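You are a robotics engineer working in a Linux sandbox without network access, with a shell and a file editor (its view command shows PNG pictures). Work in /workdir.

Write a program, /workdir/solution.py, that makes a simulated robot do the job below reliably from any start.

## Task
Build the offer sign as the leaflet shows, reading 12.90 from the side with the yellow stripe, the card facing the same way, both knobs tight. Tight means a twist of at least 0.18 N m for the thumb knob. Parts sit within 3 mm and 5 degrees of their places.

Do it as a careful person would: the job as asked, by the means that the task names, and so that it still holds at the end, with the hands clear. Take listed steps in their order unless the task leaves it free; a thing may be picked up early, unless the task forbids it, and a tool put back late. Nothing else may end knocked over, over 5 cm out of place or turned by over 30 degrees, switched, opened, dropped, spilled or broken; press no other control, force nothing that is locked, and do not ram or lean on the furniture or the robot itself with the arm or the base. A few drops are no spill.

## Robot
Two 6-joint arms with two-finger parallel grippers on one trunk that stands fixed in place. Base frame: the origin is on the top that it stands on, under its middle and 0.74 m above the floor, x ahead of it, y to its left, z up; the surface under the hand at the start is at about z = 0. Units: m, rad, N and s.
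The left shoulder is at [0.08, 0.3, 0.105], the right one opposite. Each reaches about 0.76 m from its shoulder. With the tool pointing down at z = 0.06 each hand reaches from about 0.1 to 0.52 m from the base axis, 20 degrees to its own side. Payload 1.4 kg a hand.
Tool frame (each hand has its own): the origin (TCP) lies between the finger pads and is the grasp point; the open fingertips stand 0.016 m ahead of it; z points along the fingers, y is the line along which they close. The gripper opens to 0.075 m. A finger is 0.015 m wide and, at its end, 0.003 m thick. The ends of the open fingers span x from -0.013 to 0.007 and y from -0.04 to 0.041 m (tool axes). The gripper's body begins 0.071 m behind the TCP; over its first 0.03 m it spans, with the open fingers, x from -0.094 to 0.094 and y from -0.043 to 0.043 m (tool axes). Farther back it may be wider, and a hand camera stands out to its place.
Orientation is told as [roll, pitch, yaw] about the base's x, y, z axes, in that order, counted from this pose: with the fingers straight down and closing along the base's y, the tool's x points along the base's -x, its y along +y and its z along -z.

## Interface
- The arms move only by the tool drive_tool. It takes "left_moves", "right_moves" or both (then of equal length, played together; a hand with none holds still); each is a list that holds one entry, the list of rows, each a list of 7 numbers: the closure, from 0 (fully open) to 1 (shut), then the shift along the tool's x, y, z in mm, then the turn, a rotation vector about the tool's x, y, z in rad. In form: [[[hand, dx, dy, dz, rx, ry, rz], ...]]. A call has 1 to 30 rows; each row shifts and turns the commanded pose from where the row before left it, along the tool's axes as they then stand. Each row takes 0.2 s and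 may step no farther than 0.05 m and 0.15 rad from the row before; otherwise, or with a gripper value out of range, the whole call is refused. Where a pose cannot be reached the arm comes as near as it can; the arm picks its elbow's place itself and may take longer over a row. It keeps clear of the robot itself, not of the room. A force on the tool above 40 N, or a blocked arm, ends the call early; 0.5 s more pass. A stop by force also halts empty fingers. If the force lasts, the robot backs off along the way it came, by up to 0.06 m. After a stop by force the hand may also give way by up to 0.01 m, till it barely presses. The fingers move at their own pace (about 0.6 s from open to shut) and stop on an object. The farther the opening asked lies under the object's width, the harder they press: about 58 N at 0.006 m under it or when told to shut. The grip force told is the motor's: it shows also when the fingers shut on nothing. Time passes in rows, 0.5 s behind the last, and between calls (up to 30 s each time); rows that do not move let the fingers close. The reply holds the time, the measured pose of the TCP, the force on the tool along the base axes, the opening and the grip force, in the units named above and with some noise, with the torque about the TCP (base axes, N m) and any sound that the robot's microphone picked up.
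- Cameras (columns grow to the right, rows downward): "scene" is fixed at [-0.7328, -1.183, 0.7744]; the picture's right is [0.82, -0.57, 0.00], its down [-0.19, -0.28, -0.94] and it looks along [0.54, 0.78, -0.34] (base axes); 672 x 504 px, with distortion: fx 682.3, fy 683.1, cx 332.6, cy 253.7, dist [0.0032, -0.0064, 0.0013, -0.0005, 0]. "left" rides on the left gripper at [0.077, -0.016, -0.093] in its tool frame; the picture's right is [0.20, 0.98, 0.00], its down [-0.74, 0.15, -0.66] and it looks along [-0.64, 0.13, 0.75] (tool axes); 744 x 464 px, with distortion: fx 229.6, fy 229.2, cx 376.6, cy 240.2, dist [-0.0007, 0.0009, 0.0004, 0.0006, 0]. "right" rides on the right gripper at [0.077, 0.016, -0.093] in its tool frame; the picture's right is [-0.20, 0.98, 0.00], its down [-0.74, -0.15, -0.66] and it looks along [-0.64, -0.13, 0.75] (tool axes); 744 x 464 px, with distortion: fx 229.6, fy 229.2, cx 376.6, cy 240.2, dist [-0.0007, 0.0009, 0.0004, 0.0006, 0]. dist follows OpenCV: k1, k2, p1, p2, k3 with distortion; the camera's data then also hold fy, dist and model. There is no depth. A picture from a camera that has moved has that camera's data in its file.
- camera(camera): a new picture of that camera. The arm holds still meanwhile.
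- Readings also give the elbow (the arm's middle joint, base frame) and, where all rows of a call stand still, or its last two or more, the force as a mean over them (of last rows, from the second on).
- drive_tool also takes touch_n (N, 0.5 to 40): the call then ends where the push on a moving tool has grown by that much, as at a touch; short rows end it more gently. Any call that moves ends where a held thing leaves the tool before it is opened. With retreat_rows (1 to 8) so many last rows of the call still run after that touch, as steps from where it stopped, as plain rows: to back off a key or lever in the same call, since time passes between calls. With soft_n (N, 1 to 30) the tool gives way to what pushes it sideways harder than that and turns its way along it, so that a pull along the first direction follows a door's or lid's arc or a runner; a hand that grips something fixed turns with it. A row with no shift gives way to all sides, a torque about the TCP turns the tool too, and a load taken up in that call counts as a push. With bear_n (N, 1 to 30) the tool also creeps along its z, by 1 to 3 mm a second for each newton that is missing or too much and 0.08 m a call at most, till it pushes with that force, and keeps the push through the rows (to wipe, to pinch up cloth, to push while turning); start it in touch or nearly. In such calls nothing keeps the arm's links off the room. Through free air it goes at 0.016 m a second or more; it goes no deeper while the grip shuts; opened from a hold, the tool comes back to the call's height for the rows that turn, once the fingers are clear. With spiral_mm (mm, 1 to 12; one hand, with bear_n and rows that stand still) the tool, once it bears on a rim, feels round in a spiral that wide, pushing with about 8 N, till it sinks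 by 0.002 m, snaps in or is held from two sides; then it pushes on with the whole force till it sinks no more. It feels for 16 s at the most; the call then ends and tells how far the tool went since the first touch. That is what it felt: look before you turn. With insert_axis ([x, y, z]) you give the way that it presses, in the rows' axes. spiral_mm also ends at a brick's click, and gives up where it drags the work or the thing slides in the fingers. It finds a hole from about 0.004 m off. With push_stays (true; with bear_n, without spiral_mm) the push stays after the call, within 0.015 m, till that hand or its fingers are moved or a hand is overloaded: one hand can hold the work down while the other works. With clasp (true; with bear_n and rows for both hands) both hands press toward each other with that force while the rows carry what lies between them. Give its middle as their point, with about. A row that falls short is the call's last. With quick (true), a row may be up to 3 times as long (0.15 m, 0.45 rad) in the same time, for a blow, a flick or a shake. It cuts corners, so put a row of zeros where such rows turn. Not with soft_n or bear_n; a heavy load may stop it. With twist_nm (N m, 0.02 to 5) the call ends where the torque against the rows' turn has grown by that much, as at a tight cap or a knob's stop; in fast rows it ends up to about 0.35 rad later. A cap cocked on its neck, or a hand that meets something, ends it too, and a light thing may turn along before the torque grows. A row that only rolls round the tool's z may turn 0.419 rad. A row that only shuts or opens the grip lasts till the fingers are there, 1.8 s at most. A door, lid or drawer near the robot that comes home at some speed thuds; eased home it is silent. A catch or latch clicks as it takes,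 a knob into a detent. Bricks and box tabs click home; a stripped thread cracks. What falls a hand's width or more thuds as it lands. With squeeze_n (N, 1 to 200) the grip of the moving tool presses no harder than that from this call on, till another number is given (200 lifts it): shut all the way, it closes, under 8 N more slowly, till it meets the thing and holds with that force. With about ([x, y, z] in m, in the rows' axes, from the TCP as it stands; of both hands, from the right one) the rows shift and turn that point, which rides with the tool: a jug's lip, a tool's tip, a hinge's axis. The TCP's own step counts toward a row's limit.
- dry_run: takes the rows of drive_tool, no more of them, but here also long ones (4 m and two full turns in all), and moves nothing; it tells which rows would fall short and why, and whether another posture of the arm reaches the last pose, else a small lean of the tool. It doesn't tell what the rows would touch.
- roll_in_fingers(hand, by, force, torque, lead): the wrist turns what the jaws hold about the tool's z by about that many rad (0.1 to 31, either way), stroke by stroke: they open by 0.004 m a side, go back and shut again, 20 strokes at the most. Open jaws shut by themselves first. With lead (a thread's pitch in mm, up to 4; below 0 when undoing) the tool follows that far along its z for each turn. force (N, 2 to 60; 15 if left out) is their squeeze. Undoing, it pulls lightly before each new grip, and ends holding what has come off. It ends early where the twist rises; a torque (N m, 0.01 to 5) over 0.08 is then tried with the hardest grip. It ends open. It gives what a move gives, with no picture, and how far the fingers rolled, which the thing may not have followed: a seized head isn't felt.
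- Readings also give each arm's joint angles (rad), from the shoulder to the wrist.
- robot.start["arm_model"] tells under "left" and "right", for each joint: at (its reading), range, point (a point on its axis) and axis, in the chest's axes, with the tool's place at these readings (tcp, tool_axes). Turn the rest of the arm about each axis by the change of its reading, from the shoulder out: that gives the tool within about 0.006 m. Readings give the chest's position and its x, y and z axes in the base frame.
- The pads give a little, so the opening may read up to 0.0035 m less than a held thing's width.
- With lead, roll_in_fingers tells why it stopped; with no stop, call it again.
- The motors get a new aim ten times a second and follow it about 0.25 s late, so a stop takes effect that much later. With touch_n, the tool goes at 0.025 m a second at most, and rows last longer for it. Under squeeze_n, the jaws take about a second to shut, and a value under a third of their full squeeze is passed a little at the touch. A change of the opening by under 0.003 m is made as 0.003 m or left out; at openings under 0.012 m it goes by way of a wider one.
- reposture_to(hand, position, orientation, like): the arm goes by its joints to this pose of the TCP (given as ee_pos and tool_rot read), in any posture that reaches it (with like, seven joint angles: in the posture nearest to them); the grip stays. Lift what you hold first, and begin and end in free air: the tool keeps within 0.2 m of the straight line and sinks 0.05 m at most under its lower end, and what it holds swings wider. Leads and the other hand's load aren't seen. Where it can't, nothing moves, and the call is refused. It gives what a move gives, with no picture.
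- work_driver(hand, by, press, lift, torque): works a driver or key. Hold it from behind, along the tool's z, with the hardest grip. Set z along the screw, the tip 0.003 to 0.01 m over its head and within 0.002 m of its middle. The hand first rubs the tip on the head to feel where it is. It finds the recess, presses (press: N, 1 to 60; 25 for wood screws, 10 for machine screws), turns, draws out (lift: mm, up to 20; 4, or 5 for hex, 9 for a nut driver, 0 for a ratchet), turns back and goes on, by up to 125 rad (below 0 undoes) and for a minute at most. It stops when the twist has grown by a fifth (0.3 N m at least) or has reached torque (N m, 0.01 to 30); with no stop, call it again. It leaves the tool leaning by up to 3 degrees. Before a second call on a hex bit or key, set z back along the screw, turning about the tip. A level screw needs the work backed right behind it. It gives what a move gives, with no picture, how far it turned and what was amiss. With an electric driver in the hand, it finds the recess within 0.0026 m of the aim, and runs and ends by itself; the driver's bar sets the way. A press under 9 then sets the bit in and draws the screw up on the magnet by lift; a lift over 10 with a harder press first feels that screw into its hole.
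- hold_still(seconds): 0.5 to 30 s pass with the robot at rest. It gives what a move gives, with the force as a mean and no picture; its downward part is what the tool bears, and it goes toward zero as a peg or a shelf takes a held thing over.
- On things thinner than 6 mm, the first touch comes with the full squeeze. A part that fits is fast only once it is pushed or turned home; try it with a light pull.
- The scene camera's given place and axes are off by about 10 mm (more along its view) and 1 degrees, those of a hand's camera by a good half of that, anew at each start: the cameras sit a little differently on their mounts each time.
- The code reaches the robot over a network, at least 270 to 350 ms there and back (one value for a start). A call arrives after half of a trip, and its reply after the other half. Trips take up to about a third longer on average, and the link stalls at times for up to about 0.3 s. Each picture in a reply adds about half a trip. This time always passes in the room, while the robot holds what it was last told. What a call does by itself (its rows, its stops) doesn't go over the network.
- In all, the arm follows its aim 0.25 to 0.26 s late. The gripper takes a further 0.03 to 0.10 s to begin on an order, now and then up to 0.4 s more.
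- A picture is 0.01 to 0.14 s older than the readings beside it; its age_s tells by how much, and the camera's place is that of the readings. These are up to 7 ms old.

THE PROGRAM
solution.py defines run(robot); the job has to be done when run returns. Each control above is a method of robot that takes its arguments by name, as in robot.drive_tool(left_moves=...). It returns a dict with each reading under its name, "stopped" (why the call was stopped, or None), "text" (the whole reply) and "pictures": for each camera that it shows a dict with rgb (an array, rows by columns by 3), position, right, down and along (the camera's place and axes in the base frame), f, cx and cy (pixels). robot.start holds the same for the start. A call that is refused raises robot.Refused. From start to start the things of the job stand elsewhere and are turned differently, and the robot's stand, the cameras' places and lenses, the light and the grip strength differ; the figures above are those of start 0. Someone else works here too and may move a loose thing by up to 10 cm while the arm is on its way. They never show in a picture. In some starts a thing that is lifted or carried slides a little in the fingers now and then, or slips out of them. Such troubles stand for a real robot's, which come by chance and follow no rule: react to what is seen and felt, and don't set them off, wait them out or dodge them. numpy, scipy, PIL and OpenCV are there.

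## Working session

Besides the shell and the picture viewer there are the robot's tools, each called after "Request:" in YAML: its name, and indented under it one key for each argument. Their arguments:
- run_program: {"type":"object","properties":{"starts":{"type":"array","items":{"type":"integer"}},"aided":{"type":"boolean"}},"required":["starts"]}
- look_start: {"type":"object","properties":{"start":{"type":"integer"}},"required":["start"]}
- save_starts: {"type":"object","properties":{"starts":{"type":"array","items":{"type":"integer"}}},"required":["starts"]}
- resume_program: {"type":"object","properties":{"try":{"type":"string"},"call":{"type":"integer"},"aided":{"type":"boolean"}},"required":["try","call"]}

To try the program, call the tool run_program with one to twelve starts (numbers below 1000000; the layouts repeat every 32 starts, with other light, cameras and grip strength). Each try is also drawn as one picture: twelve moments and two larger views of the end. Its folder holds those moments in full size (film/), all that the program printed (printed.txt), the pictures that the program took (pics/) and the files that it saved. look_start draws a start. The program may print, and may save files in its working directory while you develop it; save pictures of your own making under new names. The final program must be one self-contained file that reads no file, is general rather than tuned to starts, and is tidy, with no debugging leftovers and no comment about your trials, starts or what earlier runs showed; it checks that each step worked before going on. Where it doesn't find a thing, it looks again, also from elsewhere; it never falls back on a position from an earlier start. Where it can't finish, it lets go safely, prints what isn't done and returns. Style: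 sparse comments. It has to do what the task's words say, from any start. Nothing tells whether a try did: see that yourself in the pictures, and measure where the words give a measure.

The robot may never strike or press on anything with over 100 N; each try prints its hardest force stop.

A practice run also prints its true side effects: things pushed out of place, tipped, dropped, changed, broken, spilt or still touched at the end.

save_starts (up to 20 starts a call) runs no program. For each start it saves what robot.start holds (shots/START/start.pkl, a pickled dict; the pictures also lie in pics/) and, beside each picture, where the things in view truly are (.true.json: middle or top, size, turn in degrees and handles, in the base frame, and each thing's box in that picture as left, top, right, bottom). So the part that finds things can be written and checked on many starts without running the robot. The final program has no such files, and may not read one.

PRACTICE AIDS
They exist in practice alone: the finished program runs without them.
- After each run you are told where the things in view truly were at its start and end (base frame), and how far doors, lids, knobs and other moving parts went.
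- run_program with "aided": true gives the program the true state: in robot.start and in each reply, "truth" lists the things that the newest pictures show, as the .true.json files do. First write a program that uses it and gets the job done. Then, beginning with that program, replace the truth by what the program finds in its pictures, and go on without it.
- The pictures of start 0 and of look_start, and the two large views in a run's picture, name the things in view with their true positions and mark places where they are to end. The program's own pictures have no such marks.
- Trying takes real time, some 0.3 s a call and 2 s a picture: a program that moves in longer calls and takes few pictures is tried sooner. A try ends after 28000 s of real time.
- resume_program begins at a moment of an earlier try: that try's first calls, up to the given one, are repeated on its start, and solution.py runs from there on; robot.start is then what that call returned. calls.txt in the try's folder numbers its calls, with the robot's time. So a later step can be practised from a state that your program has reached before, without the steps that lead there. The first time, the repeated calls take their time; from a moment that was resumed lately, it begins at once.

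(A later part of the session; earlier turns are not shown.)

```bash
cd /workdir && cat src/j3_seek.py && cat tools/build.py && cat tools/ed.py
```

```text
# ---------------------------------------------------------------- finding things again

LYING = 0.042
FALLEN = np.array([1, 1, 1, 15, 15, 15]) * 1e-3
CUBE_TURNS = np.reshape(sorted(Rotation.create_group("O").as_matrix(), key=lambda R: R[:, 2] @ [1, 2, 3]), (6, 4, 3, 3))


class Traces:
    """How far each pixel of a picture is from an edge that no known thing explains, for each of eight slants."""

    def __init__(self, picture, view, known):
        self.picture, self.view = picture, view
        image = cv2.GaussianBlur(np.sqrt(picture.rgb.astype(np.float32) + 15), (0, 0), 0.8)
        dx, dy = (np.int16(20 * cv2.Sobel(image, -1, *order)) for order in ((1, 0), (0, 1)))
        edges = cv2.Canny(dx, dy, 25, 45, L2gradient=True) * view
        for thing in known:
            ends = apply(inv(picture.pose()) @ thing.pose(), thing.shape.edges[:, :6].reshape(-1, 2, 3))
            cv2.polylines(edges, picture.pixels(ends).round().astype(np.int32), False, 0, 3)
        slant = np.angle(((dx + 1j * dy) ** 2).sum(-1)) / 2 + QUARTER
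        blanks = [(edges == 0) | (abs(wrap(slant - k * np.pi / 8, np.pi)) > 0.33) for k in range(8)]
        self.apart = np.float16([cv2.distanceTransform(np.uint8(blank), cv2.DIST_L2, 3).clip(0, 99) for blank in blanks])

    def match(self, shape, poses, slack):
        """For each pose: how well the shape's edges lie within slack of the picture's, and how much of it shows."""
        M = np.float32(inv(self.picture.pose()) @ poses)
        middles, runs, *faces, outline_only = np.split(shape.dashes, [3, 6, 9, 12], 1)
        first, second = (pos(inv(M)) @ face.T - (middles * face).sum(1) for face in faces)
        seen, runs = apply(M, middles), runs @ axes(M).swapaxes(-1, -2)
        runs = runs[..., :2] - seen[..., :2] * runs[..., 2:] / seen[..., 2:]
        outer = norm(runs) * (first * second < 0)
        inner = norm(runs) * ramp(np.minimum(first, second) / norm(seen), 0.05, 0.3) * (1 - outline_only.T)
        slants = np.round(np.arctan2(runs[..., 1], runs[..., 0]) * 8 / np.pi).astype(int)
        x, y = np.moveaxis(np.clip(self.picture.pixels(seen) + 0.5, 0, self.picture.last).astype(int), -1, 0)
        width = 1 + slack * self.picture.focal[0] / np.maximum(seen[..., 2], 0.05)
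        along, across = (1 / (1 + (self.apart[(slants + turn) % 8, y, x] / width) ** 2) for turn in (0, 4))
        found, shown = along - across / 2, (outer * self.view[y, x]).sum(1) + 1e-6
        fits = ((found * outer + 0.6 * (found - 0.25) * inner) * self.view[y, x]).sum(1) / shown
        if shape.colour != METAL:
            fits *= 0.3 + 0.7 * np.maximum(colour_match(self.picture, shape, poses, self.view)[0], 0)
        return fits, shown / (outer.sum(1) + 1e-4)


def trace_score(shape, traces, slack, poses):
    fits, shown = np.moveaxis([each.match(shape, poses, slack) for each in traces], 1, 0)
    above_table = ramp(poses[:, 2, 3] - shape.resting(axes(poses))[:, 2, 3], -0.012, -0.001)
    return (fits * shown).sum(0) / (shown.sum(0) + 1) * above_table


def strewn(shape, centre, radius):
    """Random poses about centre, a little tilted, on the table or as if on something."""
    count = int(250000 * radius)
    spots = np.c_[centre[:2] + RNG.uniform(-radius, radius, (count, 2)), RNG.choice([0, 0, 0.012, 0.024], count)]
    tilts = exp_rot(RNG.normal(size=(count, 3)) * RNG.uniform(0, 0.3, (count, 1)))
    turns = rot(2, RNG.uniform(0, 2 * np.pi, count)) @ RNG.choice(rests_of(shape), count)
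    return shifted(shape.resting(tilts @ turns), spots)


class Seeker(Reader):
    """Looks for things that have been moved or dropped, and tells how they lie."""

    def traces(self, sought):
        low = [thing for thing in self.known() if thing.pose()[2, 3] < 0.02 and thing is not sought]
        return {picture: Traces(picture, self.open_view(picture, [sought, *low]), low) for picture in self.pictures}

    def trace(self, shape, poses, traces):
        """The pose near the given ones, however tilted, that fits the traces best, and its score."""
        near = [traces[picture] for picture in self.nearest_views(poses[0], traces, 5)]
        shift, spin = np.maximum(shape.size / 12, 0.005), np.minimum(0.012 / norm(shape.size * (1 - np.eye(3))), 0.35)
        for slack, rounds in ((0.003, (1.2, 1, 0.6)), (0.0004, (0.6, 0.4, 0.25, 0.15, 0.1, 0.06))):
            step = block_diag(axes(poses[0]) * shift, axes(poses[0]) * spin)
            T, score = climb(partial(trace_score, shape, near, slack), poses, step, rounds, keep=6)
            poses = T[None]
        return T, score

    def likeliest(self, thing, poses):
        """Of the poses, as they are or laid flat: the one whose edges show best, and the share of them that shows."""
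        trials, boxes = [], self.boxes([thing])
        for T in poses:
            for pose, doubt in ((T, 0.05), (nearest_rest(thing.shape, T), 0)):
                self.put(thing, pose, FALLEN)
                counts, shares = np.array([(len(Outline(picture, thing.shape, pose, boxes).points) + 1e-6,
                                            self.track(picture, thing, need=np.inf) or 0.3)
                                           for picture in self.nearest_views(poses[0], self.pictures, 5)]).T
                trials.append((pose, np.average(shares, weights=counts) - doubt, counts.sum()))
        level = 0.72 * max(share for _, share, _ in trials)
        return max(trials, key=lambda trial: (trial[1] - level) * trial[2])[:2]

    def stance(self, thing, T, traces):
        return self.likeliest(thing, [T] + [self.trace(thing.shape, T @ frame(R=turns), traces)[0] for turns in CUBE_TURNS])

    def rummage(self, thing, centre, radius):
        """The likeliest pose of a thing that may lie on others or lean on them, with its score and its edges' share."""
        shape, traces, hits = thing.shape, self.traces(thing), []
        poses = strewn(shape, centre, radius)
        scores = [trace_score(shape, traces.values(), 0.006, part) for part in np.array_split(poses, len(poses) // 1000)]
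        poses = poses[np.argsort(-np.concatenate(scores))[:3000]]
        poses = poses[self.room_for(shape, poses) > -0.008]
        while len(poses) and len(hits) < 14:
            close = norm(pos(poses) - pos(poses[0])) < 0.02 + shape.size.max() / 8
            T, score = self.trace(shape, poses[close][:30], traces)
            hits.append((T, score * ramp(self.room_for(shape, T), -0.009, -0.003)))
            poses = poses[~close]
        T, score = max(hits, key=lambda hit: (hit[1] + 0.1) * self.support(thing, hit[0], self.pictures, FALLEN))
        T, share = self.stance(thing, T, traces)
        note("rummage %s" % np.round(pos(T), 3), [score, share], None)
        thing.T = None
        return T, score, share

    def look_around(self, thing):
        """Take pictures of a thing from above and from two sides."""
        points = apply(thing.T, grid([-0.5, 0, 0.5], [-0.5, 0.5], [-0.5, 0, 0.5]) * thing.shape.size)
        sideways = unit(np.cross(thing.T[:3, thing.shape.size.argmax()] + 0.1 * thing.T[:3, 0] + 0.01 * EX, EZ))

        def merit(way, shown, rays, q):
            ray = rays.mean(1)
            return 3 * shown.mean(1) * ramp(norm(ray), 0.7, 0.15) * ramp(unit(ray) @ unit(way), 0.3, 1)

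        for way in (EZ, 0.7 * EZ + sideways, 0.7 * EZ - sideways):
            self.best_view(points, partial(merit, way), [thing])

    def decide_between(self, thing, poses):
        self.look_around(thing)
        pictures = self.pictures[-3:]
        note("decide", [self.support(thing, T, pictures, STANDING) for T in poses], None)
        self.settle_on(thing, max(poses, key=lambda T: self.support(thing, T, pictures, STANDING)), pictures, STANDING)
        note("decided", None, thing)

    def examine(self, thing):
        """Tell which way up a thing lies that has tumbled."""
        self.look_around(thing)
        self.settle_on(thing, self.stance(thing, thing.T, self.traces(thing))[0], self.pictures, FALLEN)

    def follow_hunch(self, thing, hunches, least):
        T, score, share = max(hunches, key=lambda hunch: (hunch[1] + 0.17) * hunch[2])
        if score * share > least:
            self.tumbled.add(thing)
            self.put(thing, T, FALLEN)

    def find_again(self, things, guesses=()):
        """Look for things that are no longer where they were: at the poses guessed for the first, nearby, everywhere."""
        first, centre = things[0], pos(things[0].pose())
        stowed = self.stowed if first is self.holder else []
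        for arm in sorted(self.arms, key=lambda arm: norm(pos(arm.tool()) - centre), reverse=True):
            self.park(arm)
        for thing in [*things, *stowed]:
            thing.T = None
        heights = [0.05] + [pos(T)[2] + first.shape.size[2] / 2 for T in guesses] + [0.165] * len(stowed)
        self.unseen = self.unseen + [(inv(self.base.T) @ frame(centre * [1, 1, 0]), np.r_[0.2, 0.2, max(heights) - 0.01])]
        self.pictures, hunches = [], {thing: [] for thing in things}
        try:
            for radius, times, least in ((0.17, 2.5, 0.52), (0.17, 5, 0.38), (0.35, 3, 0.38), (0.8, 3, 0.38)):
                self.cover(centre, radius, times, self.take_in)
                share, T = max(((self.support(first, T, self.pictures, STANDING), T) for T in guesses if first.T is None),
                               key=lambda hit: hit[0], default=(0, None))
                note("guess", share, None)
                for thing in things[int(share > 0.7):]:
                    turns = np.array([R for R in rests_of(thing.shape) if R[2, 2] > -0.5 or thing in self.tumbled])
                    self.assign([thing], [thing.shape], self.pictures, centre, radius, turns, least)
                if first.T is None and share > 0.55:
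                    self.settle_on(first, T, self.pictures, STANDING)
                for thing in things:
                    if thing.T is None and least < 0.5:
                        hunches[thing].append(self.rummage(thing, centre, radius if radius < 0.5 else 0.17))
                        self.follow_hunch(thing, hunches[thing], 0.19 if radius < 0.5 else 0.06)
                if all(thing.T is not None for thing in things):
                    break
            if stowed and first.T is not None:
                self.fill_holder(self.pictures)
        finally:
            self.unseen.pop()
import glob,sys,os
def source(extra=()):
    return '\n\n'.join(open(f).read().rstrip('\n')+'\n' for f in sorted(glob.glob('/workdir/src/[a-z]*.py'))+list(extra))
def load(extra=()):
    """build the library as module 'sol'"""
    os.makedirs('/tmp/b',exist_ok=True);p='/tmp/b/sol%d.py'%os.getpid();open(p,'w').write(source(extra))
    import importlib.util
    sp=importlib.util.spec_from_file_location('sol',p);m=importlib.util.module_from_spec(sp);sys.modules['sol']=m;sp.loader.exec_module(m)
    import numpy as np;np.set_printoptions(precision=4,suppress=True,linewidth=170)
    return m
if __name__=='__main__':
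    s=source(sys.argv[1:])
    if len(sys.argv)==1: s=''.join(l for l in s.splitlines(True) if not l.lstrip().startswith(('note(','keep(')))
    open('/workdir/solution.py','w').write(s)
def _p(p): return p if '/' in p else __import__('glob').glob('/workdir/src/'+p+'*.py')[0]
def sub(p,a,b,new):
    p=_p(p);s=open(p).read();assert s.count(a)==1,(p,a,s.count(a));i=s.index(a);j=s.index(b,i+1) if b else len(s);open(p,'w').write(s[:i]+new+s[j:])
def rep(p,a,b,n=1):
    p=_p(p);s=open(p).read();assert s.count(a)==n,(p,a,s.count(a));open(p,'w').write(s.replace(a,b))
```

```bash
cd /workdir && cat src/m_handle.py && cat src/r_job.py
```

```text
# ---------------------------------------------------------------- picking up and putting down

IN_HAND = np.array([1.5, 0.3, 1.5, 10, 30, 10]) * 1e-3
SLIDING = np.array([6, 0.3, 6, 15, 130, 15]) * 1e-3
SEATED = np.array([1, 0.7, 1, 10, 5, 10]) * 1e-3
UNSEATED = np.array([2, 2, 4, 40, 25, 25]) * 1e-3
PADS = frame(TIP)
WIGGLES = 0.002, 0.0035, 0.005


def foot_points(shape):
    return grid([-0.5, 0.5], [0], [-0.5]) * shape.size


class Handler(Grasper):
    """Takes parts up and brings them to their seats, guided by the cameras."""

    def __init__(self, robot):
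        super().__init__(robot)
        self.built, self.trusted, self.unread = set(), set(), set()
        self.tried, self.lost, self.watched_from, self.taken_from = [], [], [], None

    def stand_off(self, arm, T, lift):
        """A posture that keeps the tool by about lift above T."""
        inward = unit((arm.home - pos(T)) * [1, 1, 0])
        ways = np.array([EZ, EZ + 0.5 * inward, EZ + inward, 0.6 * EZ, 0.6 * EZ + inward, 0.3 * EZ])
        q = arm.solve(shifted(T, lift * ways))
        q = q[within_limits(q)]
        q = q[self.clearance(arm, q, arm.gap, self.obstacles([arm.held]), self.load_of(arm)) > 0.015]
        return q[0] if len(q) else arm.solve(T)

    def loose_things(self):
        return [thing for thing in self.known() if not thing.arm and thing.T[2, 3] < LYING
                and thing not in (self.base, self.leaflet, *self.built, *self.stowed)]

    def check_table(self, arm, target):
        """Look whether the target, and the loose things about it, are still in their places."""
        loose = [thing for thing in self.loose_things()
                 if norm(pos(thing.T) - pos(target.T)) < 0.13 + thing.shape.size[0] / 2]
        picture = self.snap(arm)
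        self.take_in(picture, skip=loose)
        places = {thing: pos(thing.T) for thing in loose}
        shares = {thing: self.locate(thing, [picture], thing.scatter(ON_TABLE)) for thing in loose}
        note("check", [min(shares[thing], default=-1) for thing in sorted(loose, key=lambda t: t is not target)], target)
        for thing in loose:
            gone = min(shares[thing], default=1) < (0.35 if thing is target else 0.2)
            if (gone or norm(pos(thing.T) - places[thing]) > 0.008) and thing not in self.trusted:
                raise Astray(thing)

    def approach(self, arm, thing, grasp):
        """Bring the open fingers around a thing, looking at it on the way."""
        def entry():
            T = self.way_out(arm, thing, thing.T, thing.T @ grasp, arm.gap)
            if T is None:
                raise Trouble(f"no way in to the {thing.name}")
            return T

        self.go(arm, self.stand_off(arm, entry(), max(0.075 - apply(entry(), TIP)[2], 0.03)))
        self.check_table(arm, thing)
        self.go(arm, arm.solve(entry()))
        self.check_table(arm, thing)
        start = arm.tool()
        self.drive.line(arm, thing.T @ grasp, push=0)
        if norm(pos(arm.tool()) - pos(thing.T @ grasp)) > 0.011:
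            self.drive.line(arm, start, push=0)
            raise Trouble(f"the hand does not get to the {thing.name}")

    def pinch(self, arm, thing, grasp, width):
        """Shut the fingers on the thing between them; False, with the hand drawn back, if they miss it."""
        self.look(arm)
        note("at", None, thing)
        for tolerance in (0.0012, 0.003):
            self.drive.settle(arm, thing.pose() @ grasp, TIP[None], tolerance, tries=3)
            note("residual", apply(inv(thing.pose() @ grasp), apply(arm.tool(), TIP)) - TIP, None)
        self.drive.grip(arm, 0, 30 if thing in (self.card, *self.tiles) else 200)
        note("gap", arm.gap, None)
        if not max(width - 0.005, width / 3) < arm.gap < width + 0.003:
            self.drive.grip(arm, max(width, arm.gap) + OPENING)
            self.withdraw(arm, thing)
            return False
        slip = between(PADS, inv(arm.tool()) @ thing.pose() @ grasp @ PADS) * [1, 0, 1, 0, 1, 0]
        self.put(thing, nudged(PADS, slip) @ inv(grasp @ PADS), IN_HAND, arm, TIP)
        arm.held, arm.held_gap, self.watched_from = thing, arm.gap, []
        return True

    def fetch(self, thing, plan):
        arm = plan.arm
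        self.tried.append((arm, thing.T @ plan.grasp))
        self.park(self.other(arm))
        self.drive.grip(arm, plan.width + OPENING)
        self.approach(arm, thing, plan.grasp)
        self.taken_from, lift = thing.T, self.lift_for(arm, thing)
        if not self.pinch(arm, thing, plan.grasp, plan.width):
            raise Astray(thing)
        self.stowed = [each for each in self.stowed if each is not thing]
        self.drive.line(arm, shifted(arm.tool(), lift))
        self.look(arm)
        note("lifted", None, thing)

    def hand_over(self, arm, meeting):
        """Hold a thing out, let the other hand take it, and draw back."""
        thing, taker = arm.held, self.other(arm)
        self.go(arm, self.drive.reach(arm, [meeting.place() @ inv(thing.T)])[0])
        self.drive.grip(taker, meeting.width + OPENING)
        self.check_hold(arm)
        self.go(taker, self.drive.reach(taker, [thing.pose() @ meeting.grasp @ BACKING[-1]])[0])
        for backing in BACKING[[2, 0]]:
            self.check_hold(arm)
            self.drive.line(taker, thing.pose() @ meeting.grasp @ backing, push=0)
        if not self.pinch(taker, thing, meeting.grasp, meeting.width):
            raise Trouble(f"the {taker.name} hand misses the {thing.name}")
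        arm.held = None
        self.drive.grip(arm, arm.gap + OPENING)
        self.drive.line(arm, arm.tool() @ BACKING[-1])
        self.park(arm)

    def watch(self, arm, seat):
        """Bring the other arm's camera to where it sees the held thing meet its seat.

        It looks across this arm's view, and at a second try across its own former view too.
        """
        thing, watcher = arm.held, self.other(arm)
        corners = grid([-0.5, 0, 0.5], [-0.5, 0.5], [-0.5, 0, 0.5]) * (thing.shape.size + 0.004)
        points = np.vstack([apply(thing.pose(), corners), *apply(seat.poses()[[0, 1]], corners[::3] + 0.004 * EZ)])
        other_rays = unit(np.array([pos(arm.tool() @ arm.lens()), *self.watched_from]) - points.mean(0))

        def merit(shown, rays, q):
            ray = rays.mean(1)
            across = norm(np.cross(unit(ray)[:, None], other_rays)).min(1)
            return (3.5 * shown.mean(1) * ramp(norm(ray), 0.75, 0.2) * (0.3 + 0.7 * across)
                    * ramp(unit(ray)[:, 2], 1.2, 0.7) * ramp(pos(watcher.tool(q))[:, 2], 0.04, 0.16))

        centres, radii = arm.balls(self.drive.reach(arm, seat.poses()[[0, -1]] @ inv(thing.T)), FULL_GAP)
        taboo = [(frame(centre), np.full(3, radius))
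                 for balls in centres for centre, radius in zip(balls, radii) if radius > 0.015]
        q, worth = self.viewpoint(watcher, points, merit, [thing], taboo)
        note("watch", worth, None)
        if worth > 0.3:
            self.visit(watcher, q)
            self.watched_from = [pos(watcher.tool() @ watcher.lens())]

    def look_with_both(self, arm, thing):
        """Measure a thing that is held, or has just been let go, with both cameras. Gives the shares that they find."""
        keep(self, arm, thing)
        pictures = [self.snap(each) for each in (self.other(arm), arm)]
        pictures = [picture for picture in pictures if agreement(self.take_in(picture, skip=[thing])) > 0.45]
        if thing.arm:
            self.loosen(thing, thing.scatter(IN_HAND / 2, TIP))
        shares = self.locate(thing, pictures, thing.scatter(SLIDING, TIP) if thing.arm else thing.scatter(UNSEATED))
        if thing.arm and thing.shape.size[0] > 0.1 and min(shares, default=1) < 0.6:
            shares = self.locate(thing, pictures, thing.scatter(IN_HAND, TIP) + thing.lengthwise(0.045))
        note("both", shares, thing)
        return shares

    def check_hold(self, arm):
        """Measure the held thing. If it has slid far, its way has to be planned anew."""
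        thing, pinched = arm.held, apply(inv(arm.held.T), TIP)
        self.look_with_both(arm, thing)
        if norm(apply(thing.T, pinched) - TIP) > 0.02:
            raise Trouble(f"the {thing.name} has slid in the fingers")

    def align(self, arm, seat):
        thing = arm.held
        points = foot_points(thing.shape)
        for _ in range(4):
            self.check_hold(arm)
            T = seat.poses()[0]
            if norm((apply(thing.pose(), points) - apply(T, points)) * [1, 1, 0.3]).max() < 0.0009:
                break
            self.drive.settle(arm, T @ inv(thing.T), apply(thing.T, points), 0.0007)

    def above(self, arm, T):
        """How far the held thing's foot is above where it would be at T."""
        points = foot_points(arm.held.shape)
        return (apply(arm.held.pose(), points) - apply(T, points))[:, 2].mean()

    def wiggle(self, arm, T, radius, depth=0.004):
        """Circle the held thing about its place, bearing down lightly, so that it drops in where it fits."""
        thing = arm.held
        level = shifted(T, (self.above(arm, T) - depth) * EZ)
        angles = np.arange(29) * np.pi / 4 + RNG.uniform(0, 2 * np.pi)
        size = np.interp(np.arange(29), [0, 20, 24, 28], [0.2, 1, 1, 0]) * radius
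        moves = np.zeros((29, 6))
        moves[:, :3] = size[:, None] * rot(2, angles)[..., 0] * [0.5 if thing in self.tiles else 1, 1, 1] @ axes(T).T
        moves[:, 5] = size * np.sin(0.37 * angles) * min(1 / thing.shape.size[0], 12)
        self.drive.follow(arm, self.drive.reach(arm, nudged(level, moves) @ inv(thing.T)), push=0, rest=1)

    def work_in(self, arm, T):
        """Wiggle the held thing down to T, in wider circles while it does not sink, and against its drift."""
        lowest, misses, drift = self.above(arm, T), 0, np.zeros(3)
        while self.above(arm, T) > 0.003:
            if misses == len(WIGGLES):
                raise Trouble(f"the {arm.held.name} does not go in")
            drift = np.clip(drift + (pos(arm.held.pose()) - pos(T)) * [0.5, 0.5, 0], -0.003, 0.003)
            self.wiggle(arm, shifted(T, -drift), WIGGLES[misses])
            note(" wiggled", self.above(arm, T), arm.held)
            misses += 1
            if self.above(arm, T) < lowest - 0.0015:
                lowest, misses = self.above(arm, T), 0

    def lower(self, arm, seat):
        thing = arm.held
        for k in range(1, len(seat.path)):
            T = seat.poses()[k]
            self.drive.line(arm, shifted(T, -0.002 * EZ * (seat.path[k, 2] == 0)) @ inv(thing.T), 0.002, push=0)
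            if seat.path[k, 0] != seat.path[k - 1, 0] and seat.path[k, 2] > 0:
                self.drive.settle(arm, T @ inv(thing.T), apply(thing.T, foot_points(thing.shape)), 0.0012, tries=3)
            note("down %.3f" % seat.path[k][2], self.above(arm, T), thing)
            self.work_in(arm, T)

    def back_out(self, arm, seat):
        """Lift the held thing straight off a seat that it is on, and draw it out sideways if it comes in so."""
        way, offset = pos(seat.poses()[[0, -1]]) - pos(arm.held.pose())
        for step in (max(way[2], 0) * EZ, way * [1, 1, 0] * (seat.path[0, 1] != 0)):
            if norm(offset[:2]) < 0.02 and norm(step) > 0.002:
                self.drive.line(arm, shifted(arm.tool(), step), 0.003, push=0)

    def withdraw(self, arm, thing):
        T = self.way_out(arm, thing, thing.pose(), arm.tool(), arm.gap, alone=False)
        self.drive.line(arm, shifted(arm.tool(), -0.025 * arm.tool()[:3, 2]) if T is None else T)

    def unhand(self, arm, T, spread=ON_TABLE):
        self.put(arm.held, T, spread)
        arm.held = None

    def release(self, arm, T, spread):
        thing = arm.held
        self.unhand(arm, T, spread)
        self.drive.grip(arm, arm.gap + OPENING + 0.002)
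        self.withdraw(arm, thing)

    def sits(self, thing, seats):
        """Whether a thing lies in one of the seats. Tiles have play along their groove until the row is full."""
        if thing.T is None or thing.arm:
            return False
        errors = np.array([between(np.eye(4), inv(seat.place()) @ thing.T) for seat in seats])
        if thing.shape is KNOB:
            errors[:, 2], errors[:, 5] = np.maximum(errors[:, 2], 0), 0
        if thing in self.tiles:
            errors[:, 0] *= 0.2
        return ((abs(errors[:, :3]).max(1) < 0.003) & (norm(errors[:, 3:]) < 0.08)).any()

    def insert(self, arm, seat):
        """Put the held thing into its seat, let go, and see that it has stayed there."""
        thing = arm.held
        self.back_out(arm, seat)
        self.go(arm, self.stand_off(arm, seat.poses()[0] @ inv(thing.T), 0.025))
        self.watch(arm, seat)
        self.check_hold(arm)
        self.go(arm, self.drive.reach(arm, [seat.poses()[0] @ inv(thing.T)])[0])
        self.align(arm, seat)
        self.lower(arm, seat)
        along = apply(inv(seat.place()), pos(thing.pose())) * EX if thing in self.tiles else np.zeros(3)
        seated = seat.place() @ frame(along)
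        self.release(arm, seated, SEATED)
        for tile in self.built.intersection(self.tiles) if thing in self.tiles else ():
            self.loosen(tile, tile.lengthwise(0.0015))
        shares = self.look_with_both(arm, thing) or [0]
        if max(shares) < 0.72 and np.mean(shares) < (0.45 if thing in self.knobs else 0.55):
            raise Astray(thing)
        if not self.sits(thing, [seat]):
            self.decide_between(thing, (seated, thing.T))

    def set_down(self, arm, seat):
        thing = arm.held
        self.go(arm, self.stand_off(arm, seat.poses()[0] @ inv(thing.T), 0.02))
        self.watch(arm, seat)
        self.check_hold(arm)
        self.go(arm, self.drive.reach(arm, [seat.poses()[0] @ inv(thing.T)])[0])
        self.drive.line(arm, shifted(seat.poses()[-1], -0.002 * EZ) @ inv(thing.T), 0.003, push=0)
        self.release(arm, seat.place(), ON_TABLE)
        self.check_table(arm, thing)
# ---------------------------------------------------------------- the job

class Builder(Raker):
    """Takes the leaflet's steps in their order, and sorts out what goes wrong on the way."""

    def relocate(self, things, guesses):
        """Find things that have been moved, missed or dropped."""
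        first, was, arm = things[0], things[0].pose(), things[0].arm
        if arm:
            self.unhand(arm, was)
            self.drive.line(arm, shifted(arm.tool(), -0.015 * arm.tool()[:3, 2]))
        if arm or was[2, 3] > LYING:
            self.tumbled.add(first)
        self.find_again(things, guesses)
        if first.T is not None and norm(pos(first.T) - pos(was)) < 0.006:
            self.trusted.add(first)
        for thing in self.loose_things():
            if thing in things and (thing in self.tumbled or thing.T[2, 2] < 0.9):
                self.tumbled.add(thing)
                self.examine(thing)
        self.unread.update(thing for thing in things if thing.name[-1] in PRICE)
        note("found", None, first)

    def seat_for(self, arm, seats):
        """The seat that suits the way a thing now lies in the fingers; None if none does."""
        costs = [seat.cost + self.hold_costs(arm, arm.held, seat.poses())[0] for seat in seats]
        return seats[np.argmin(costs)] if min(costs, default=np.inf) < np.inf else None

    def put_away(self, arm):
        """Set the held thing down where it rests safely: in the holder if it came from there, else on the table."""
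        thing = arm.held
        self.park(self.other(arm))
        seat = self.seat_for(arm, [seat for seat in holder_seats(self.holder, thing.shape)
                                   if all(norm(pos(seat.place()) - pos(each.T)) > 0.02 for each in self.stowed)])
        if seat:
            self.insert(arm, seat)
            self.stowed.append(thing)
            return
        for turns, path in itertools.product(stances_of(thing.shape), (LIFT, LIFT + 0.005 * EZ)):
            spots = np.array([*self.free_spots(thing, turns), self.taken_from])
            spots = spots[pos(spots)[:, 2] < 0.03]
            costs = self.hold_costs(arm, thing, lifted(spots, path))[:, 0] + 3 * norm(pos(spots) - pos(thing.pose()))
            if costs.min(initial=np.inf) < np.inf:
                return self.set_down(arm, Seat(self.base, inv(self.base.T) @ spots[costs.argmin()], path, final=False))
        raise Failure(f"there is no place to set the {thing.name} down")

    def row_stands(self):
        """Whether the last two pictures still show the fitted tiles in their groove."""
        for tile in self.built.intersection(self.tiles):
            if max(self.locate(tile, self.pictures[-2:], tile.scatter(SEATED)), default=1) < 0.3:
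                self.built.remove(tile)
                self.lost.append(tile)
        return not self.lost

    def carry(self, thing, plan, seats):
        """Bring a thing that has just been lifted to its seat; if it won't go in, set it down again.

        A black part that has tumbled and twice fails to go in is taken to be upside down.
        """
        arm, seat = plan.arm, plan.seat
        if isinstance(seat, Meeting):
            self.hand_over(arm, seat)
            arm, seat = thing.arm, self.seat_for(thing.arm, seats)
        for attempt in range(4):
            if seat is None:
                break
            try:
                return self.insert(arm, seat) if seat.final else self.set_down(arm, seat)
            except Trouble as trouble:
                note("trouble: %s" % trouble, None, thing)
                if isinstance(trouble, Astray) or not arm.held:
                    raise
            self.back_out(arm, seat)
            self.loosen(thing, thing.scatter(IN_HAND, TIP))
            self.look_with_both(arm, thing)
            if thing in self.tiles and not self.row_stands():
                self.put_away(arm)
                raise RowUpset("the tiles do not stay in their places")
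            self.park(self.other(arm))
            if attempt % 2 and thing in self.tumbled and thing.shape.colour == DARK:
                middle = frame(thing.shape.boxes[0, :3])
                thing.T = thing.T @ middle @ frame(R=rot(0, np.pi)) @ inv(middle)
            seat = self.seat_for(arm, seats)
        self.put_away(arm)

    def install(self, thing, seats, only_nearer=False):
        self.trusted, self.tried, self.least_room = set(), [], TIGHTEST
        self.built.discard(thing)
        places = [seat.place() for seat in seats[:1] + holder_seats(self.holder, thing.shape)[::4]]
        for _ in range(14):
            try:
                if self.lost:
                    self.relocate(self.lost, places if self.lost[0] is thing else [self.lost[0].pose()])
                    self.lost = []
                if thing.T is None:
                    raise Failure(f"the {thing.name} is nowhere to be seen")
                if thing.arm:
                    self.put_away(thing.arm)
                if thing in self.unread and self.read_again(thing):
                    self.unread.remove(thing)
                if only_nearer and self.in_reach_later(thing):
                    return
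                if self.sits(thing, seats):
                    if thing.shape is KNOB:
                        self.tighten(thing)
                    return self.built.add(thing)
                by_table = only_nearer or thing in self.unread
                plan = self.plan(thing, seats, by_table)
                note("plan", None if plan is None else [plan.cost, plan.arm.side, plan.seat.final, plan.seat.path[-1, 2]], thing)
                if plan:
                    self.fetch(thing, plan)
                    self.carry(thing, plan, [] if by_table else seats)
                    self.pictures = self.pictures[-1:]
                elif stroke := self.best_stroke(thing):
                    self.lost = self.rake(thing, stroke)
                elif self.least_room > GRAZING:
                    self.least_room = GRAZING
                else:
                    raise OutOfReach(f"the {thing.name} is out of reach")
            except Trouble as trouble:
                note("trouble: %s" % trouble, None, thing)
                if isinstance(trouble, Astray):
                    self.lost = [trouble.thing]
        raise Failure(f"the {thing.name} could not be fitted")

    def in_reach_later(self, thing):
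        """Whether a thing could still be grasped with the sign in the way."""
        poses = {part: self.base.T @ place(part.shape) for part in (self.card, *self.rails)}
        poses.update({post: self.base.T @ place(POST, x * MM) for post, x in zip(self.posts, (-SPAN, SPAN))})
        now = {part: part.T for part in poses}
        for part in poses.keys() - {thing}:
            part.T = poses[part]
        count = sum(np.isfinite(self.fetch_costs(arm, thing)).sum() for arm in self.arms)
        for part in now:
            part.T = now[part]
        return count >= 6

    def gather(self):
        """Bring nearer beforehand what the growing sign would put out of reach."""
        for thing in (*self.rails, *self.knobs):
            seats = knob_seats(self.base, SPAN * MM) if thing in self.knobs else rail_seats(self.base, thing.shape, [0])
            with suppress(OutOfReach):
                self.install(thing, seats, only_nearer=True)

    def fit_rail(self, rail, drops):
        self.install(rail, rail_seats(self.base, rail.shape, drops))
        if rail.T[:3, 0] @ self.base.T[:3, 0] < 0:
            rail.T = rail.T @ frame(R=rot(2, np.pi))

    def fit_pair(self, things, seats_at):
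        """Fit two like parts at the sign's two ends, each at the end that it is nearer to."""
        for thing, x in zip(sorted(things, key=lambda thing: pos(thing.T) @ self.base.T[:3, 0]), (-SPAN * MM, SPAN * MM)):
            self.install(thing, seats_at(self.base, x))

    def fit_tiles(self):
        """Fill the row from its middle, then read it once more."""
        row = {tile: tile_seats(self.rails[0], mark) for mark in ".2910" for tile in self.tiles if tile.name[-1] == mark}
        for _ in range(4):
            with suppress(RowUpset):
                for tile, seats in row.items():
                    self.install(tile, seats)
                for tile in row:
                    self.read_again(tile)
                if all(self.sits(tile, seats) for tile, seats in row.items()):
                    return
        raise Failure("the tiles do not stay in their places")

    def find_parts(self):
        self.survey()
        missing = [thing.name for thing in self.things if thing.T is None and thing not in (self.leaflet, *self.tiles)]
        if missing:
            raise Failure("not to be seen: " + ", ".join(missing))
        self.read_tiles()

    def steps(self):
        tile_rail, card_rail, top_rail = self.rails
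        return [("finding the parts", self.find_parts),
                ("drawing far parts nearer", self.gather),
                ("the posts", partial(self.fit_pair, self.posts, post_seats)),
                ("the tile rail", partial(self.fit_rail, tile_rail, (0, 0.01, 0.02, 0.035, 0.06))),
                ("the price", self.fit_tiles),
                ("the card rail", partial(self.fit_rail, card_rail, (0, 0.015))),
                ("the card", lambda: self.install(self.card, card_seats(card_rail))),
                ("the top rail", partial(self.fit_rail, top_rail, (0,))),
                ("the knobs", partial(self.fit_pair, self.knobs, knob_seats))]

    def let_go(self, arm):
        """Lower the held thing till it touches something, and open the fingers there."""
        height = apply(arm.held.pose(), arm.held.shape.rim)[:, 2].min()
        with suppress(Trouble):
            self.drive.line(arm, shifted(arm.tool(), -height * EZ), push=0, touch_n=12)
        self.unhand(arm, arm.held.pose())
        self.drive.grip(arm, arm.gap + OPENING)

    def clear_hand(self, arm):
        """Set down what a hand holds and take the hand away; whether that worked."""
        for attempt in range(4):
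            with suppress(Failure):
                if arm.has_lost():
                    self.unhand(arm, arm.held.pose())
                if attempt >= 2:
                    if arm.held:
                        self.let_go(arm)
                    self.drive.rise(arm)
                if arm.held:
                    self.put_away(arm)
                self.park(arm)
                return True
        return False

    def clear_hands(self):
        for arm in sorted(self.arms, key=lambda arm: arm.held is None):
            if not self.clear_hand(arm):
                print(f"Not done: taking the {arm.name} hand away")
```

```bash
cd /workdir && grep -n "def snapshot" -A12 src/*.py; grep -n "def restore" -A12 src/*.py; grep -n "def settle_on" -A14 src/*.py; grep -n "def fit(" -A22 src/*.py; grep -n "def support" -A14 src/*.py; grep -n "SNUG" src/*.py; cat dev/dec.py; cat dev/r_look.py
```

```text
src/e_belief.py:50:    def snapshot(self):
src/e_belief.py-51-        return self.cov.copy(), [arm.cal.copy() for arm in self.arms], [thing.T for thing in self.things]
src/e_belief.py-52-
src/e_belief.py-53-    def restore(self, snapshot):
src/e_belief.py-54-        self.cov, cals, poses = copy.deepcopy(snapshot)
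src/e_belief.py-55-        for arm, cal in zip(self.arms, cals):
src/e_belief.py-56-            arm.cal = cal
src/e_belief.py-57-        for thing, T in zip(self.things, poses):
src/e_belief.py-58-            thing.T = T
src/e_belief.py-59-
src/e_belief.py-60-    def put(self, thing, T, spread=ON_TABLE, arm=None, pivot=None):
src/e_belief.py-61-        thing.T, thing.arm = T, arm
src/e_belief.py-62-        self.cov[thing.slots] = self.cov[:, thing.slots] = 0
src/e_belief.py:53:    def restore(self, snapshot):
src/e_belief.py-54-        self.cov, cals, poses = copy.deepcopy(snapshot)
src/e_belief.py-55-        for arm, cal in zip(self.arms, cals):
src/e_belief.py-56-            arm.cal = cal
src/e_belief.py-57-        for thing, T in zip(self.things, poses):
src/e_belief.py-58-            thing.T = T
src/e_belief.py-59-
src/e_belief.py-60-    def put(self, thing, T, spread=ON_TABLE, arm=None, pivot=None):
src/e_belief.py-61-        thing.T, thing.arm = T, arm
src/e_belief.py-62-        self.cov[thing.slots] = self.cov[:, thing.slots] = 0
src/e_belief.py-63-        self.loosen(thing, thing.scatter(spread, pivot))
src/e_belief.py-64-
src/e_belief.py-65-    def loosen(self, thing, cov):
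src/g_sight.py:184:    def settle_on(self, thing, T, pictures, spread=FOUND):
src/g_sight.py-185-        self.put(thing, T, spread)
src/g_sight.py-186-        for picture in self.nearest_views(T, pictures, 6):
src/g_sight.py-187-            self.take_in(picture, [thing])
src/g_sight.py-188-
src/g_sight.py-189-    def find_base(self, picture):
src/g_sight.py-190-        """The base by its yellow stripe, in one picture of a camera whose place is only roughly known."""
src/g_sight.py-191-        count, labels = cv2.connectedComponents(((picture.colours[YELLOW] > 20) * picture.free).astype(np.uint8))
src/g_sight.py-192-        best = None, 0
src/g_sight.py-193-        for label in range(1, count):
src/g_sight.py-194-            spots = picture.on_plane(np.argwhere(labels == label)[:, ::-1], 0.015)[:, :2]
src/g_sight.py-195-            if len(spots) < 80 or not np.isfinite(spots).all() or spots[:, 0].mean() > 0.47:
src/g_sight.py-196-                continue
src/g_sight.py-197-            middle = spots.mean(0)
src/g_sight.py-198-            spread, directions = np.linalg.eigh(np.cov(spots.T))
src/g_sight.py:26:    def fit(self, picture, thing, cov, tries=2):
src/g_sight.py-27-        """The best fit of a thing within cov of where it is expected; None if it is hidden."""
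src/g_sight.py-28-        prior, boxes = thing.pose(), self.boxes([thing])
src/g_sight.py-29-        outline = Outline(picture, thing.shape, prior, boxes)
src/g_sight.py-30-        if len(outline.points) < 10 or outline.shown < 0.2:
src/g_sight.py-31-            return None
src/g_sight.py-32-        fits, moves = [outline.refine(edge_search([outline], prior, cov), prior, cov)], outline.project(prior)[2]
src/g_sight.py-33-        if norm(moves @ root(cov)).max() < 5 or thing.shape.colour == METAL:
src/g_sight.py-34-            return fits[0]
src/g_sight.py-35-        view, precision = self.open_view(picture, [thing]), np.linalg.inv(cov + 1e-12 * np.eye(6))
src/g_sight.py-36-        near = np.linalg.inv(precision + moves.T @ moves / len(moves) / 2.5 ** 2)
src/g_sight.py-37-
src/g_sight.py-38-        def score(poses):
src/g_sight.py-39-            match, shown = colour_match(picture, thing.shape, poses, view)
src/g_sight.py-40-            steps = between(prior, poses)
src/g_sight.py-41-            return match * ramp(shown, 0, 0.4) - 0.004 * (steps @ precision * steps).sum(1)
src/g_sight.py-42-
src/g_sight.py-43-        for _ in range(tries):
src/g_sight.py-44-            scatter = RNG.normal(size=(600, 6)) * RNG.uniform(0, 1.3, (600, 1)) @ root(cov).T
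src/g_sight.py-45-            T = climb(score, nudged(prior, scatter), root(cov), (0.4, 0.25, 0.15, 0.1, 0.06))[0]
src/g_sight.py-46-            outline = Outline(picture, thing.shape, T, boxes)
src/g_sight.py-47-            if len(outline.points) >= 10 and outline.shown >= 0.2:
src/g_sight.py-48-                fits.append(outline.refine(edge_search([outline], T, near), prior, cov))
src/g_sight.py:109:        def support(guess, need=np.inf):
src/g_sight.py-110-            arm.cal[LENS] = guess
src/g_sight.py-111-            return self.track(picture, fingers, need=need) or 0
src/g_sight.py-112-
src/g_sight.py-113-        shares = np.convolve([support(guess) for guess in guesses], [0.5, 1, 0.5], "same")
src/g_sight.py-114-        tries = itertools.product((0.85, 0.75, 0.65), range(4), guesses[np.argsort(-shares)[:3]])
src/g_sight.py-115-        found = any(support(guess, need) >= need for need, _, guess in tries)
src/g_sight.py-116-        self.things.remove(fingers)
src/g_sight.py-117-        if not found:
src/g_sight.py-118-            raise Failure(f"the {arm.name} camera does not show its fingers")
src/g_sight.py-119-
src/g_sight.py-120-    def from_above(self, shape, pictures, views, height, centre, radius, cell):
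src/g_sight.py-121-        """The shape's colour on a level plane, as all pictures show it together."""
src/g_sight.py-122-        steps = np.arange(-radius, radius, cell)
src/g_sight.py-123-        points = np.stack(np.broadcast_arrays(centre[0] + steps[:, None], centre[1] + steps, height), -1)
--
src/g_sight.py:177:    def support(self, thing, T, pictures, spread=FOUND):
src/g_sight.py-178-        """The share of a thing's edges that the pictures would show if it stood at T."""
src/g_sight.py-179-        self.put(thing, T, spread)
src/g_sight.py-180-        shares = [self.track(picture, thing, need=np.inf) for picture in self.nearest_views(T, pictures, 4)]
src/g_sight.py-181-        thing.T = None
src/g_sight.py-182-        return np.mean([share for share in shares if share is not None] or 0)
src/g_sight.py-183-
src/g_sight.py-184-    def settle_on(self, thing, T, pictures, spread=FOUND):
src/g_sight.py-185-        self.put(thing, T, spread)
src/g_sight.py-186-        for picture in self.nearest_views(T, pictures, 6):
src/g_sight.py-187-            self.take_in(picture, [thing])
src/g_sight.py-188-
src/g_sight.py-189-    def find_base(self, picture):
src/g_sight.py-190-        """The base by its yellow stripe, in one picture of a camera whose place is only roughly known."""
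src/g_sight.py-191-        count, labels = cv2.connectedComponents(((picture.colours[YELLOW] > 20) * picture.free).astype(np.uint8))
src/e_belief.py:5:SNUG = np.diag([0.3, 0.3, 0.3, 3, 3, 3]) ** 2 * 1e-6
src/g_sight.py:96:            shares = [fit and fit.support for fit in (self.fit(picture, thing, SNUG) for picture in pictures)]
from off import *
for d,c,d2 in (('039_start211',537,'043_start211'),('035_start186',270,'044_start186')):
    j=looks(d)[c];arm,t=j.focus;seated=t.T;n=pic_names(d2);ps=[]
    names=sorted([f[:-4] for f in os.listdir(f'/workdir/runs/{d2}/pics') if f.endswith('png')],key=lambda f:int(f.split('_')[0]))[-3:]
    for a in j.arms: a.q=mirrored(a,PARK)
    for nm in names:
        for a in j.arms: a.q=mirrored(a,PARK)
        p=load_pic(j,d2,nm);j.take_in(p,skip=[t]);ps.append(p)
    print(d,[r1(pos(inv(seated)@p.pose())) for p in ps]);before=j.snapshot()
    for off in ((0,0,0),(0,0,.006),(0,0,.003),(.004,0,0),(0,.004,0),(0,-.004,0),(.0035,-.0015,-.004),(.0034,0,.003)):
        j.restore(before);j.settle_on(t,seated@frame(off),ps,STANDING)
        print(off,r1(pos(inv(seated)@t.T)),np.round([f.support if f else -1 for f in (j.fit(p,t,SNUG) for p in ps)],2))
    if '211' in d: sheet([lines(p,[(t.shape,seated)],4,pos(seated),100) for p in ps],3)
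CASES={'039_start211':537,'035_start186':270,'037_start194':910,'034_start140':609,'034_start138':481}
def run(robot):
    def when(d): return {int(l.split()[0]):float(l.split()[1]) for l in open(f'/workdir/runs/{d}/calls.txt') if l.split()[0].isdigit()}[CASES[d]]
    d=min(CASES,key=lambda d:abs(when(d)-robot.start['clock']));robot=Rec(robot);f=open(f'/workdir/runs/{d}/looks.pkl','rb')
    while True:
        u=Upk(f);u.robot=robot;job=u.load()
        if job.call==CASES[d]: break
    robot.n=job.call;JOB[0]=job;job.pools={a:posture_pool(a) for a in job.arms};job.drive.take(robot.start)
    for t in job.truth: robot.truth[(t['name'],tuple(t['centre']))]=t
    old=restore(f'/workdir/runs/{d}/s1.pkl');job.windows={a:old.windows[b] for a,b in zip(job.arms,old.arms)}
    arm,t=job.focus;seated=t.T
    job.look_with_both(arm,t);wrong=t.T
    job.decide_between(t,(seated,t.T))
    for off in ((0,0,.006),(0,0,.003),(.004,0,0),(0,.004,0),(.0035,-.0015,-.004)):
        print(off,job.support(t,seated@frame(off),job.pictures[-3:],STANDING))
    job.put(t,seated);job.clear_hands();print(d,''.join(l for l in open('log.txt') if 'ODD' not in l))
```

```bash
cd /workdir && python - <<'E'
import sys;sys.path.insert(0,'tools')
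from ed import *
sub('j3','    def decide_between(self, thing, poses):','    def examine(self, thing):','''    def decide_between(self, thing, poses):
        """Measure a thing anew from each of the poses, and keep the outcome that the pictures bear out best."""
        self.look_around(thing)
        pictures, before, outcomes = self.pictures[-3:], self.snapshot(), []
        for T in poses:
            self.restore(before)
            self.settle_on(thing, T, pictures, STANDING)
            fits = [self.fit(picture, thing, SNUG) for picture in pictures]
            outcomes.append((sum(fit.support for fit in fits if fit), self.snapshot()))
            note("decide", outcomes[-1][0], thing)
        self.restore(max(outcomes, key=lambda outcome: outcome[0])[1])
        note("decided", None, thing)

''')
E
python tools/build.py && python -c "import solution" && grep -n "note(\|keep(\|r1(" solution.py; wc -l solution.py; diff bak/solution_042.py solution.py
```

```text
3024 solution.py
1984,1985c1984,1985
<     def examine(self, thing):
<         """Look at a thing that has tumbled from above and from two sides, to tell which way up it lies."""
---
>     def look_around(self, thing):
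>         """Take pictures of a thing from above and from two sides."""
1987c1987
<         sideways = unit(np.cross(thing.T[:3, thing.shape.size.argmax()] + 0.01 * EX, EZ))
---
>         sideways = unit(np.cross(thing.T[:3, thing.shape.size.argmax()] + 0.1 * thing.T[:3, 0] + 0.01 * EX, EZ))
1994a1995,2009
> 
>     def decide_between(self, thing, poses):
>         """Measure a thing anew from each of the poses, and keep the outcome that the pictures bear out best."""
>         self.look_around(thing)
>         pictures, before, outcomes = self.pictures[-3:], self.snapshot(), []
>         for T in poses:
>             self.restore(before)
>             self.settle_on(thing, T, pictures, STANDING)
>             fits = [self.fit(picture, thing, SNUG) for picture in pictures]
>             outcomes.append((sum(fit.support for fit in fits if fit), self.snapshot()))
>         self.restore(max(outcomes, key=lambda outcome: outcome[0])[1])
> 
>     def examine(self, thing):
>         """Tell which way up a thing lies that has tumbled."""
>         self.look_around(thing)
2249c2264,2265
<         if thing.shape in IN_HOLDER and upright or direct and direct.cost < floor + 1.3:
---
>         threaded = thing in self.rails and thing.T[2, 3] > LYING and norm((pos(thing.T) - pos(self.base.T))[:2]) < 0.012
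>         if thing.shape in IN_HOLDER and upright or threaded or direct and direct.cost < floor + 1.3:
2532a2549,2559
>     def sits(self, thing, seats):
>         """Whether a thing lies in one of the seats. Tiles have play along their groove until the row is full."""
>         if thing.T is None or thing.arm:
>             return False
>         errors = np.array([between(np.eye(4), inv(seat.place()) @ thing.T) for seat in seats])
>         if thing.shape is KNOB:
>             errors[:, 2], errors[:, 5] = np.maximum(errors[:, 2], 0), 0
>         if thing in self.tiles:
>             errors[:, 0] *= 0.2
>         return ((abs(errors[:, :3]).max(1) < 0.003) & (norm(errors[:, 3:]) < 0.08)).any()
> 
2544c2571,2572
<         self.release(arm, seat.place() @ frame(along), SEATED)
---
>         seated = seat.place() @ frame(along)
>         self.release(arm, seated, SEATED)
2549a2578,2579
>         if not self.sits(thing, [seat]):
>             self.decide_between(thing, (seated, thing.T))
2776,2786d2805
< 
<     def sits(self, thing, seats):
<         """Whether a thing lies in one of the seats. Tiles have play along their groove until the row is full."""
<         if thing.T is None or thing.arm:
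<             return False
<         errors = np.array([between(np.eye(4), inv(seat.place()) @ thing.T) for seat in seats])
<         if thing.shape is KNOB:
<             errors[:, 2], errors[:, 5] = np.maximum(errors[:, 2], 0), 0
<         if thing in self.tiles:
<             errors[:, 0] *= 0.2
<         return ((abs(errors[:, :3]).max(1) < 0.003) & (norm(errors[:, 3:]) < 0.08)).any()
```

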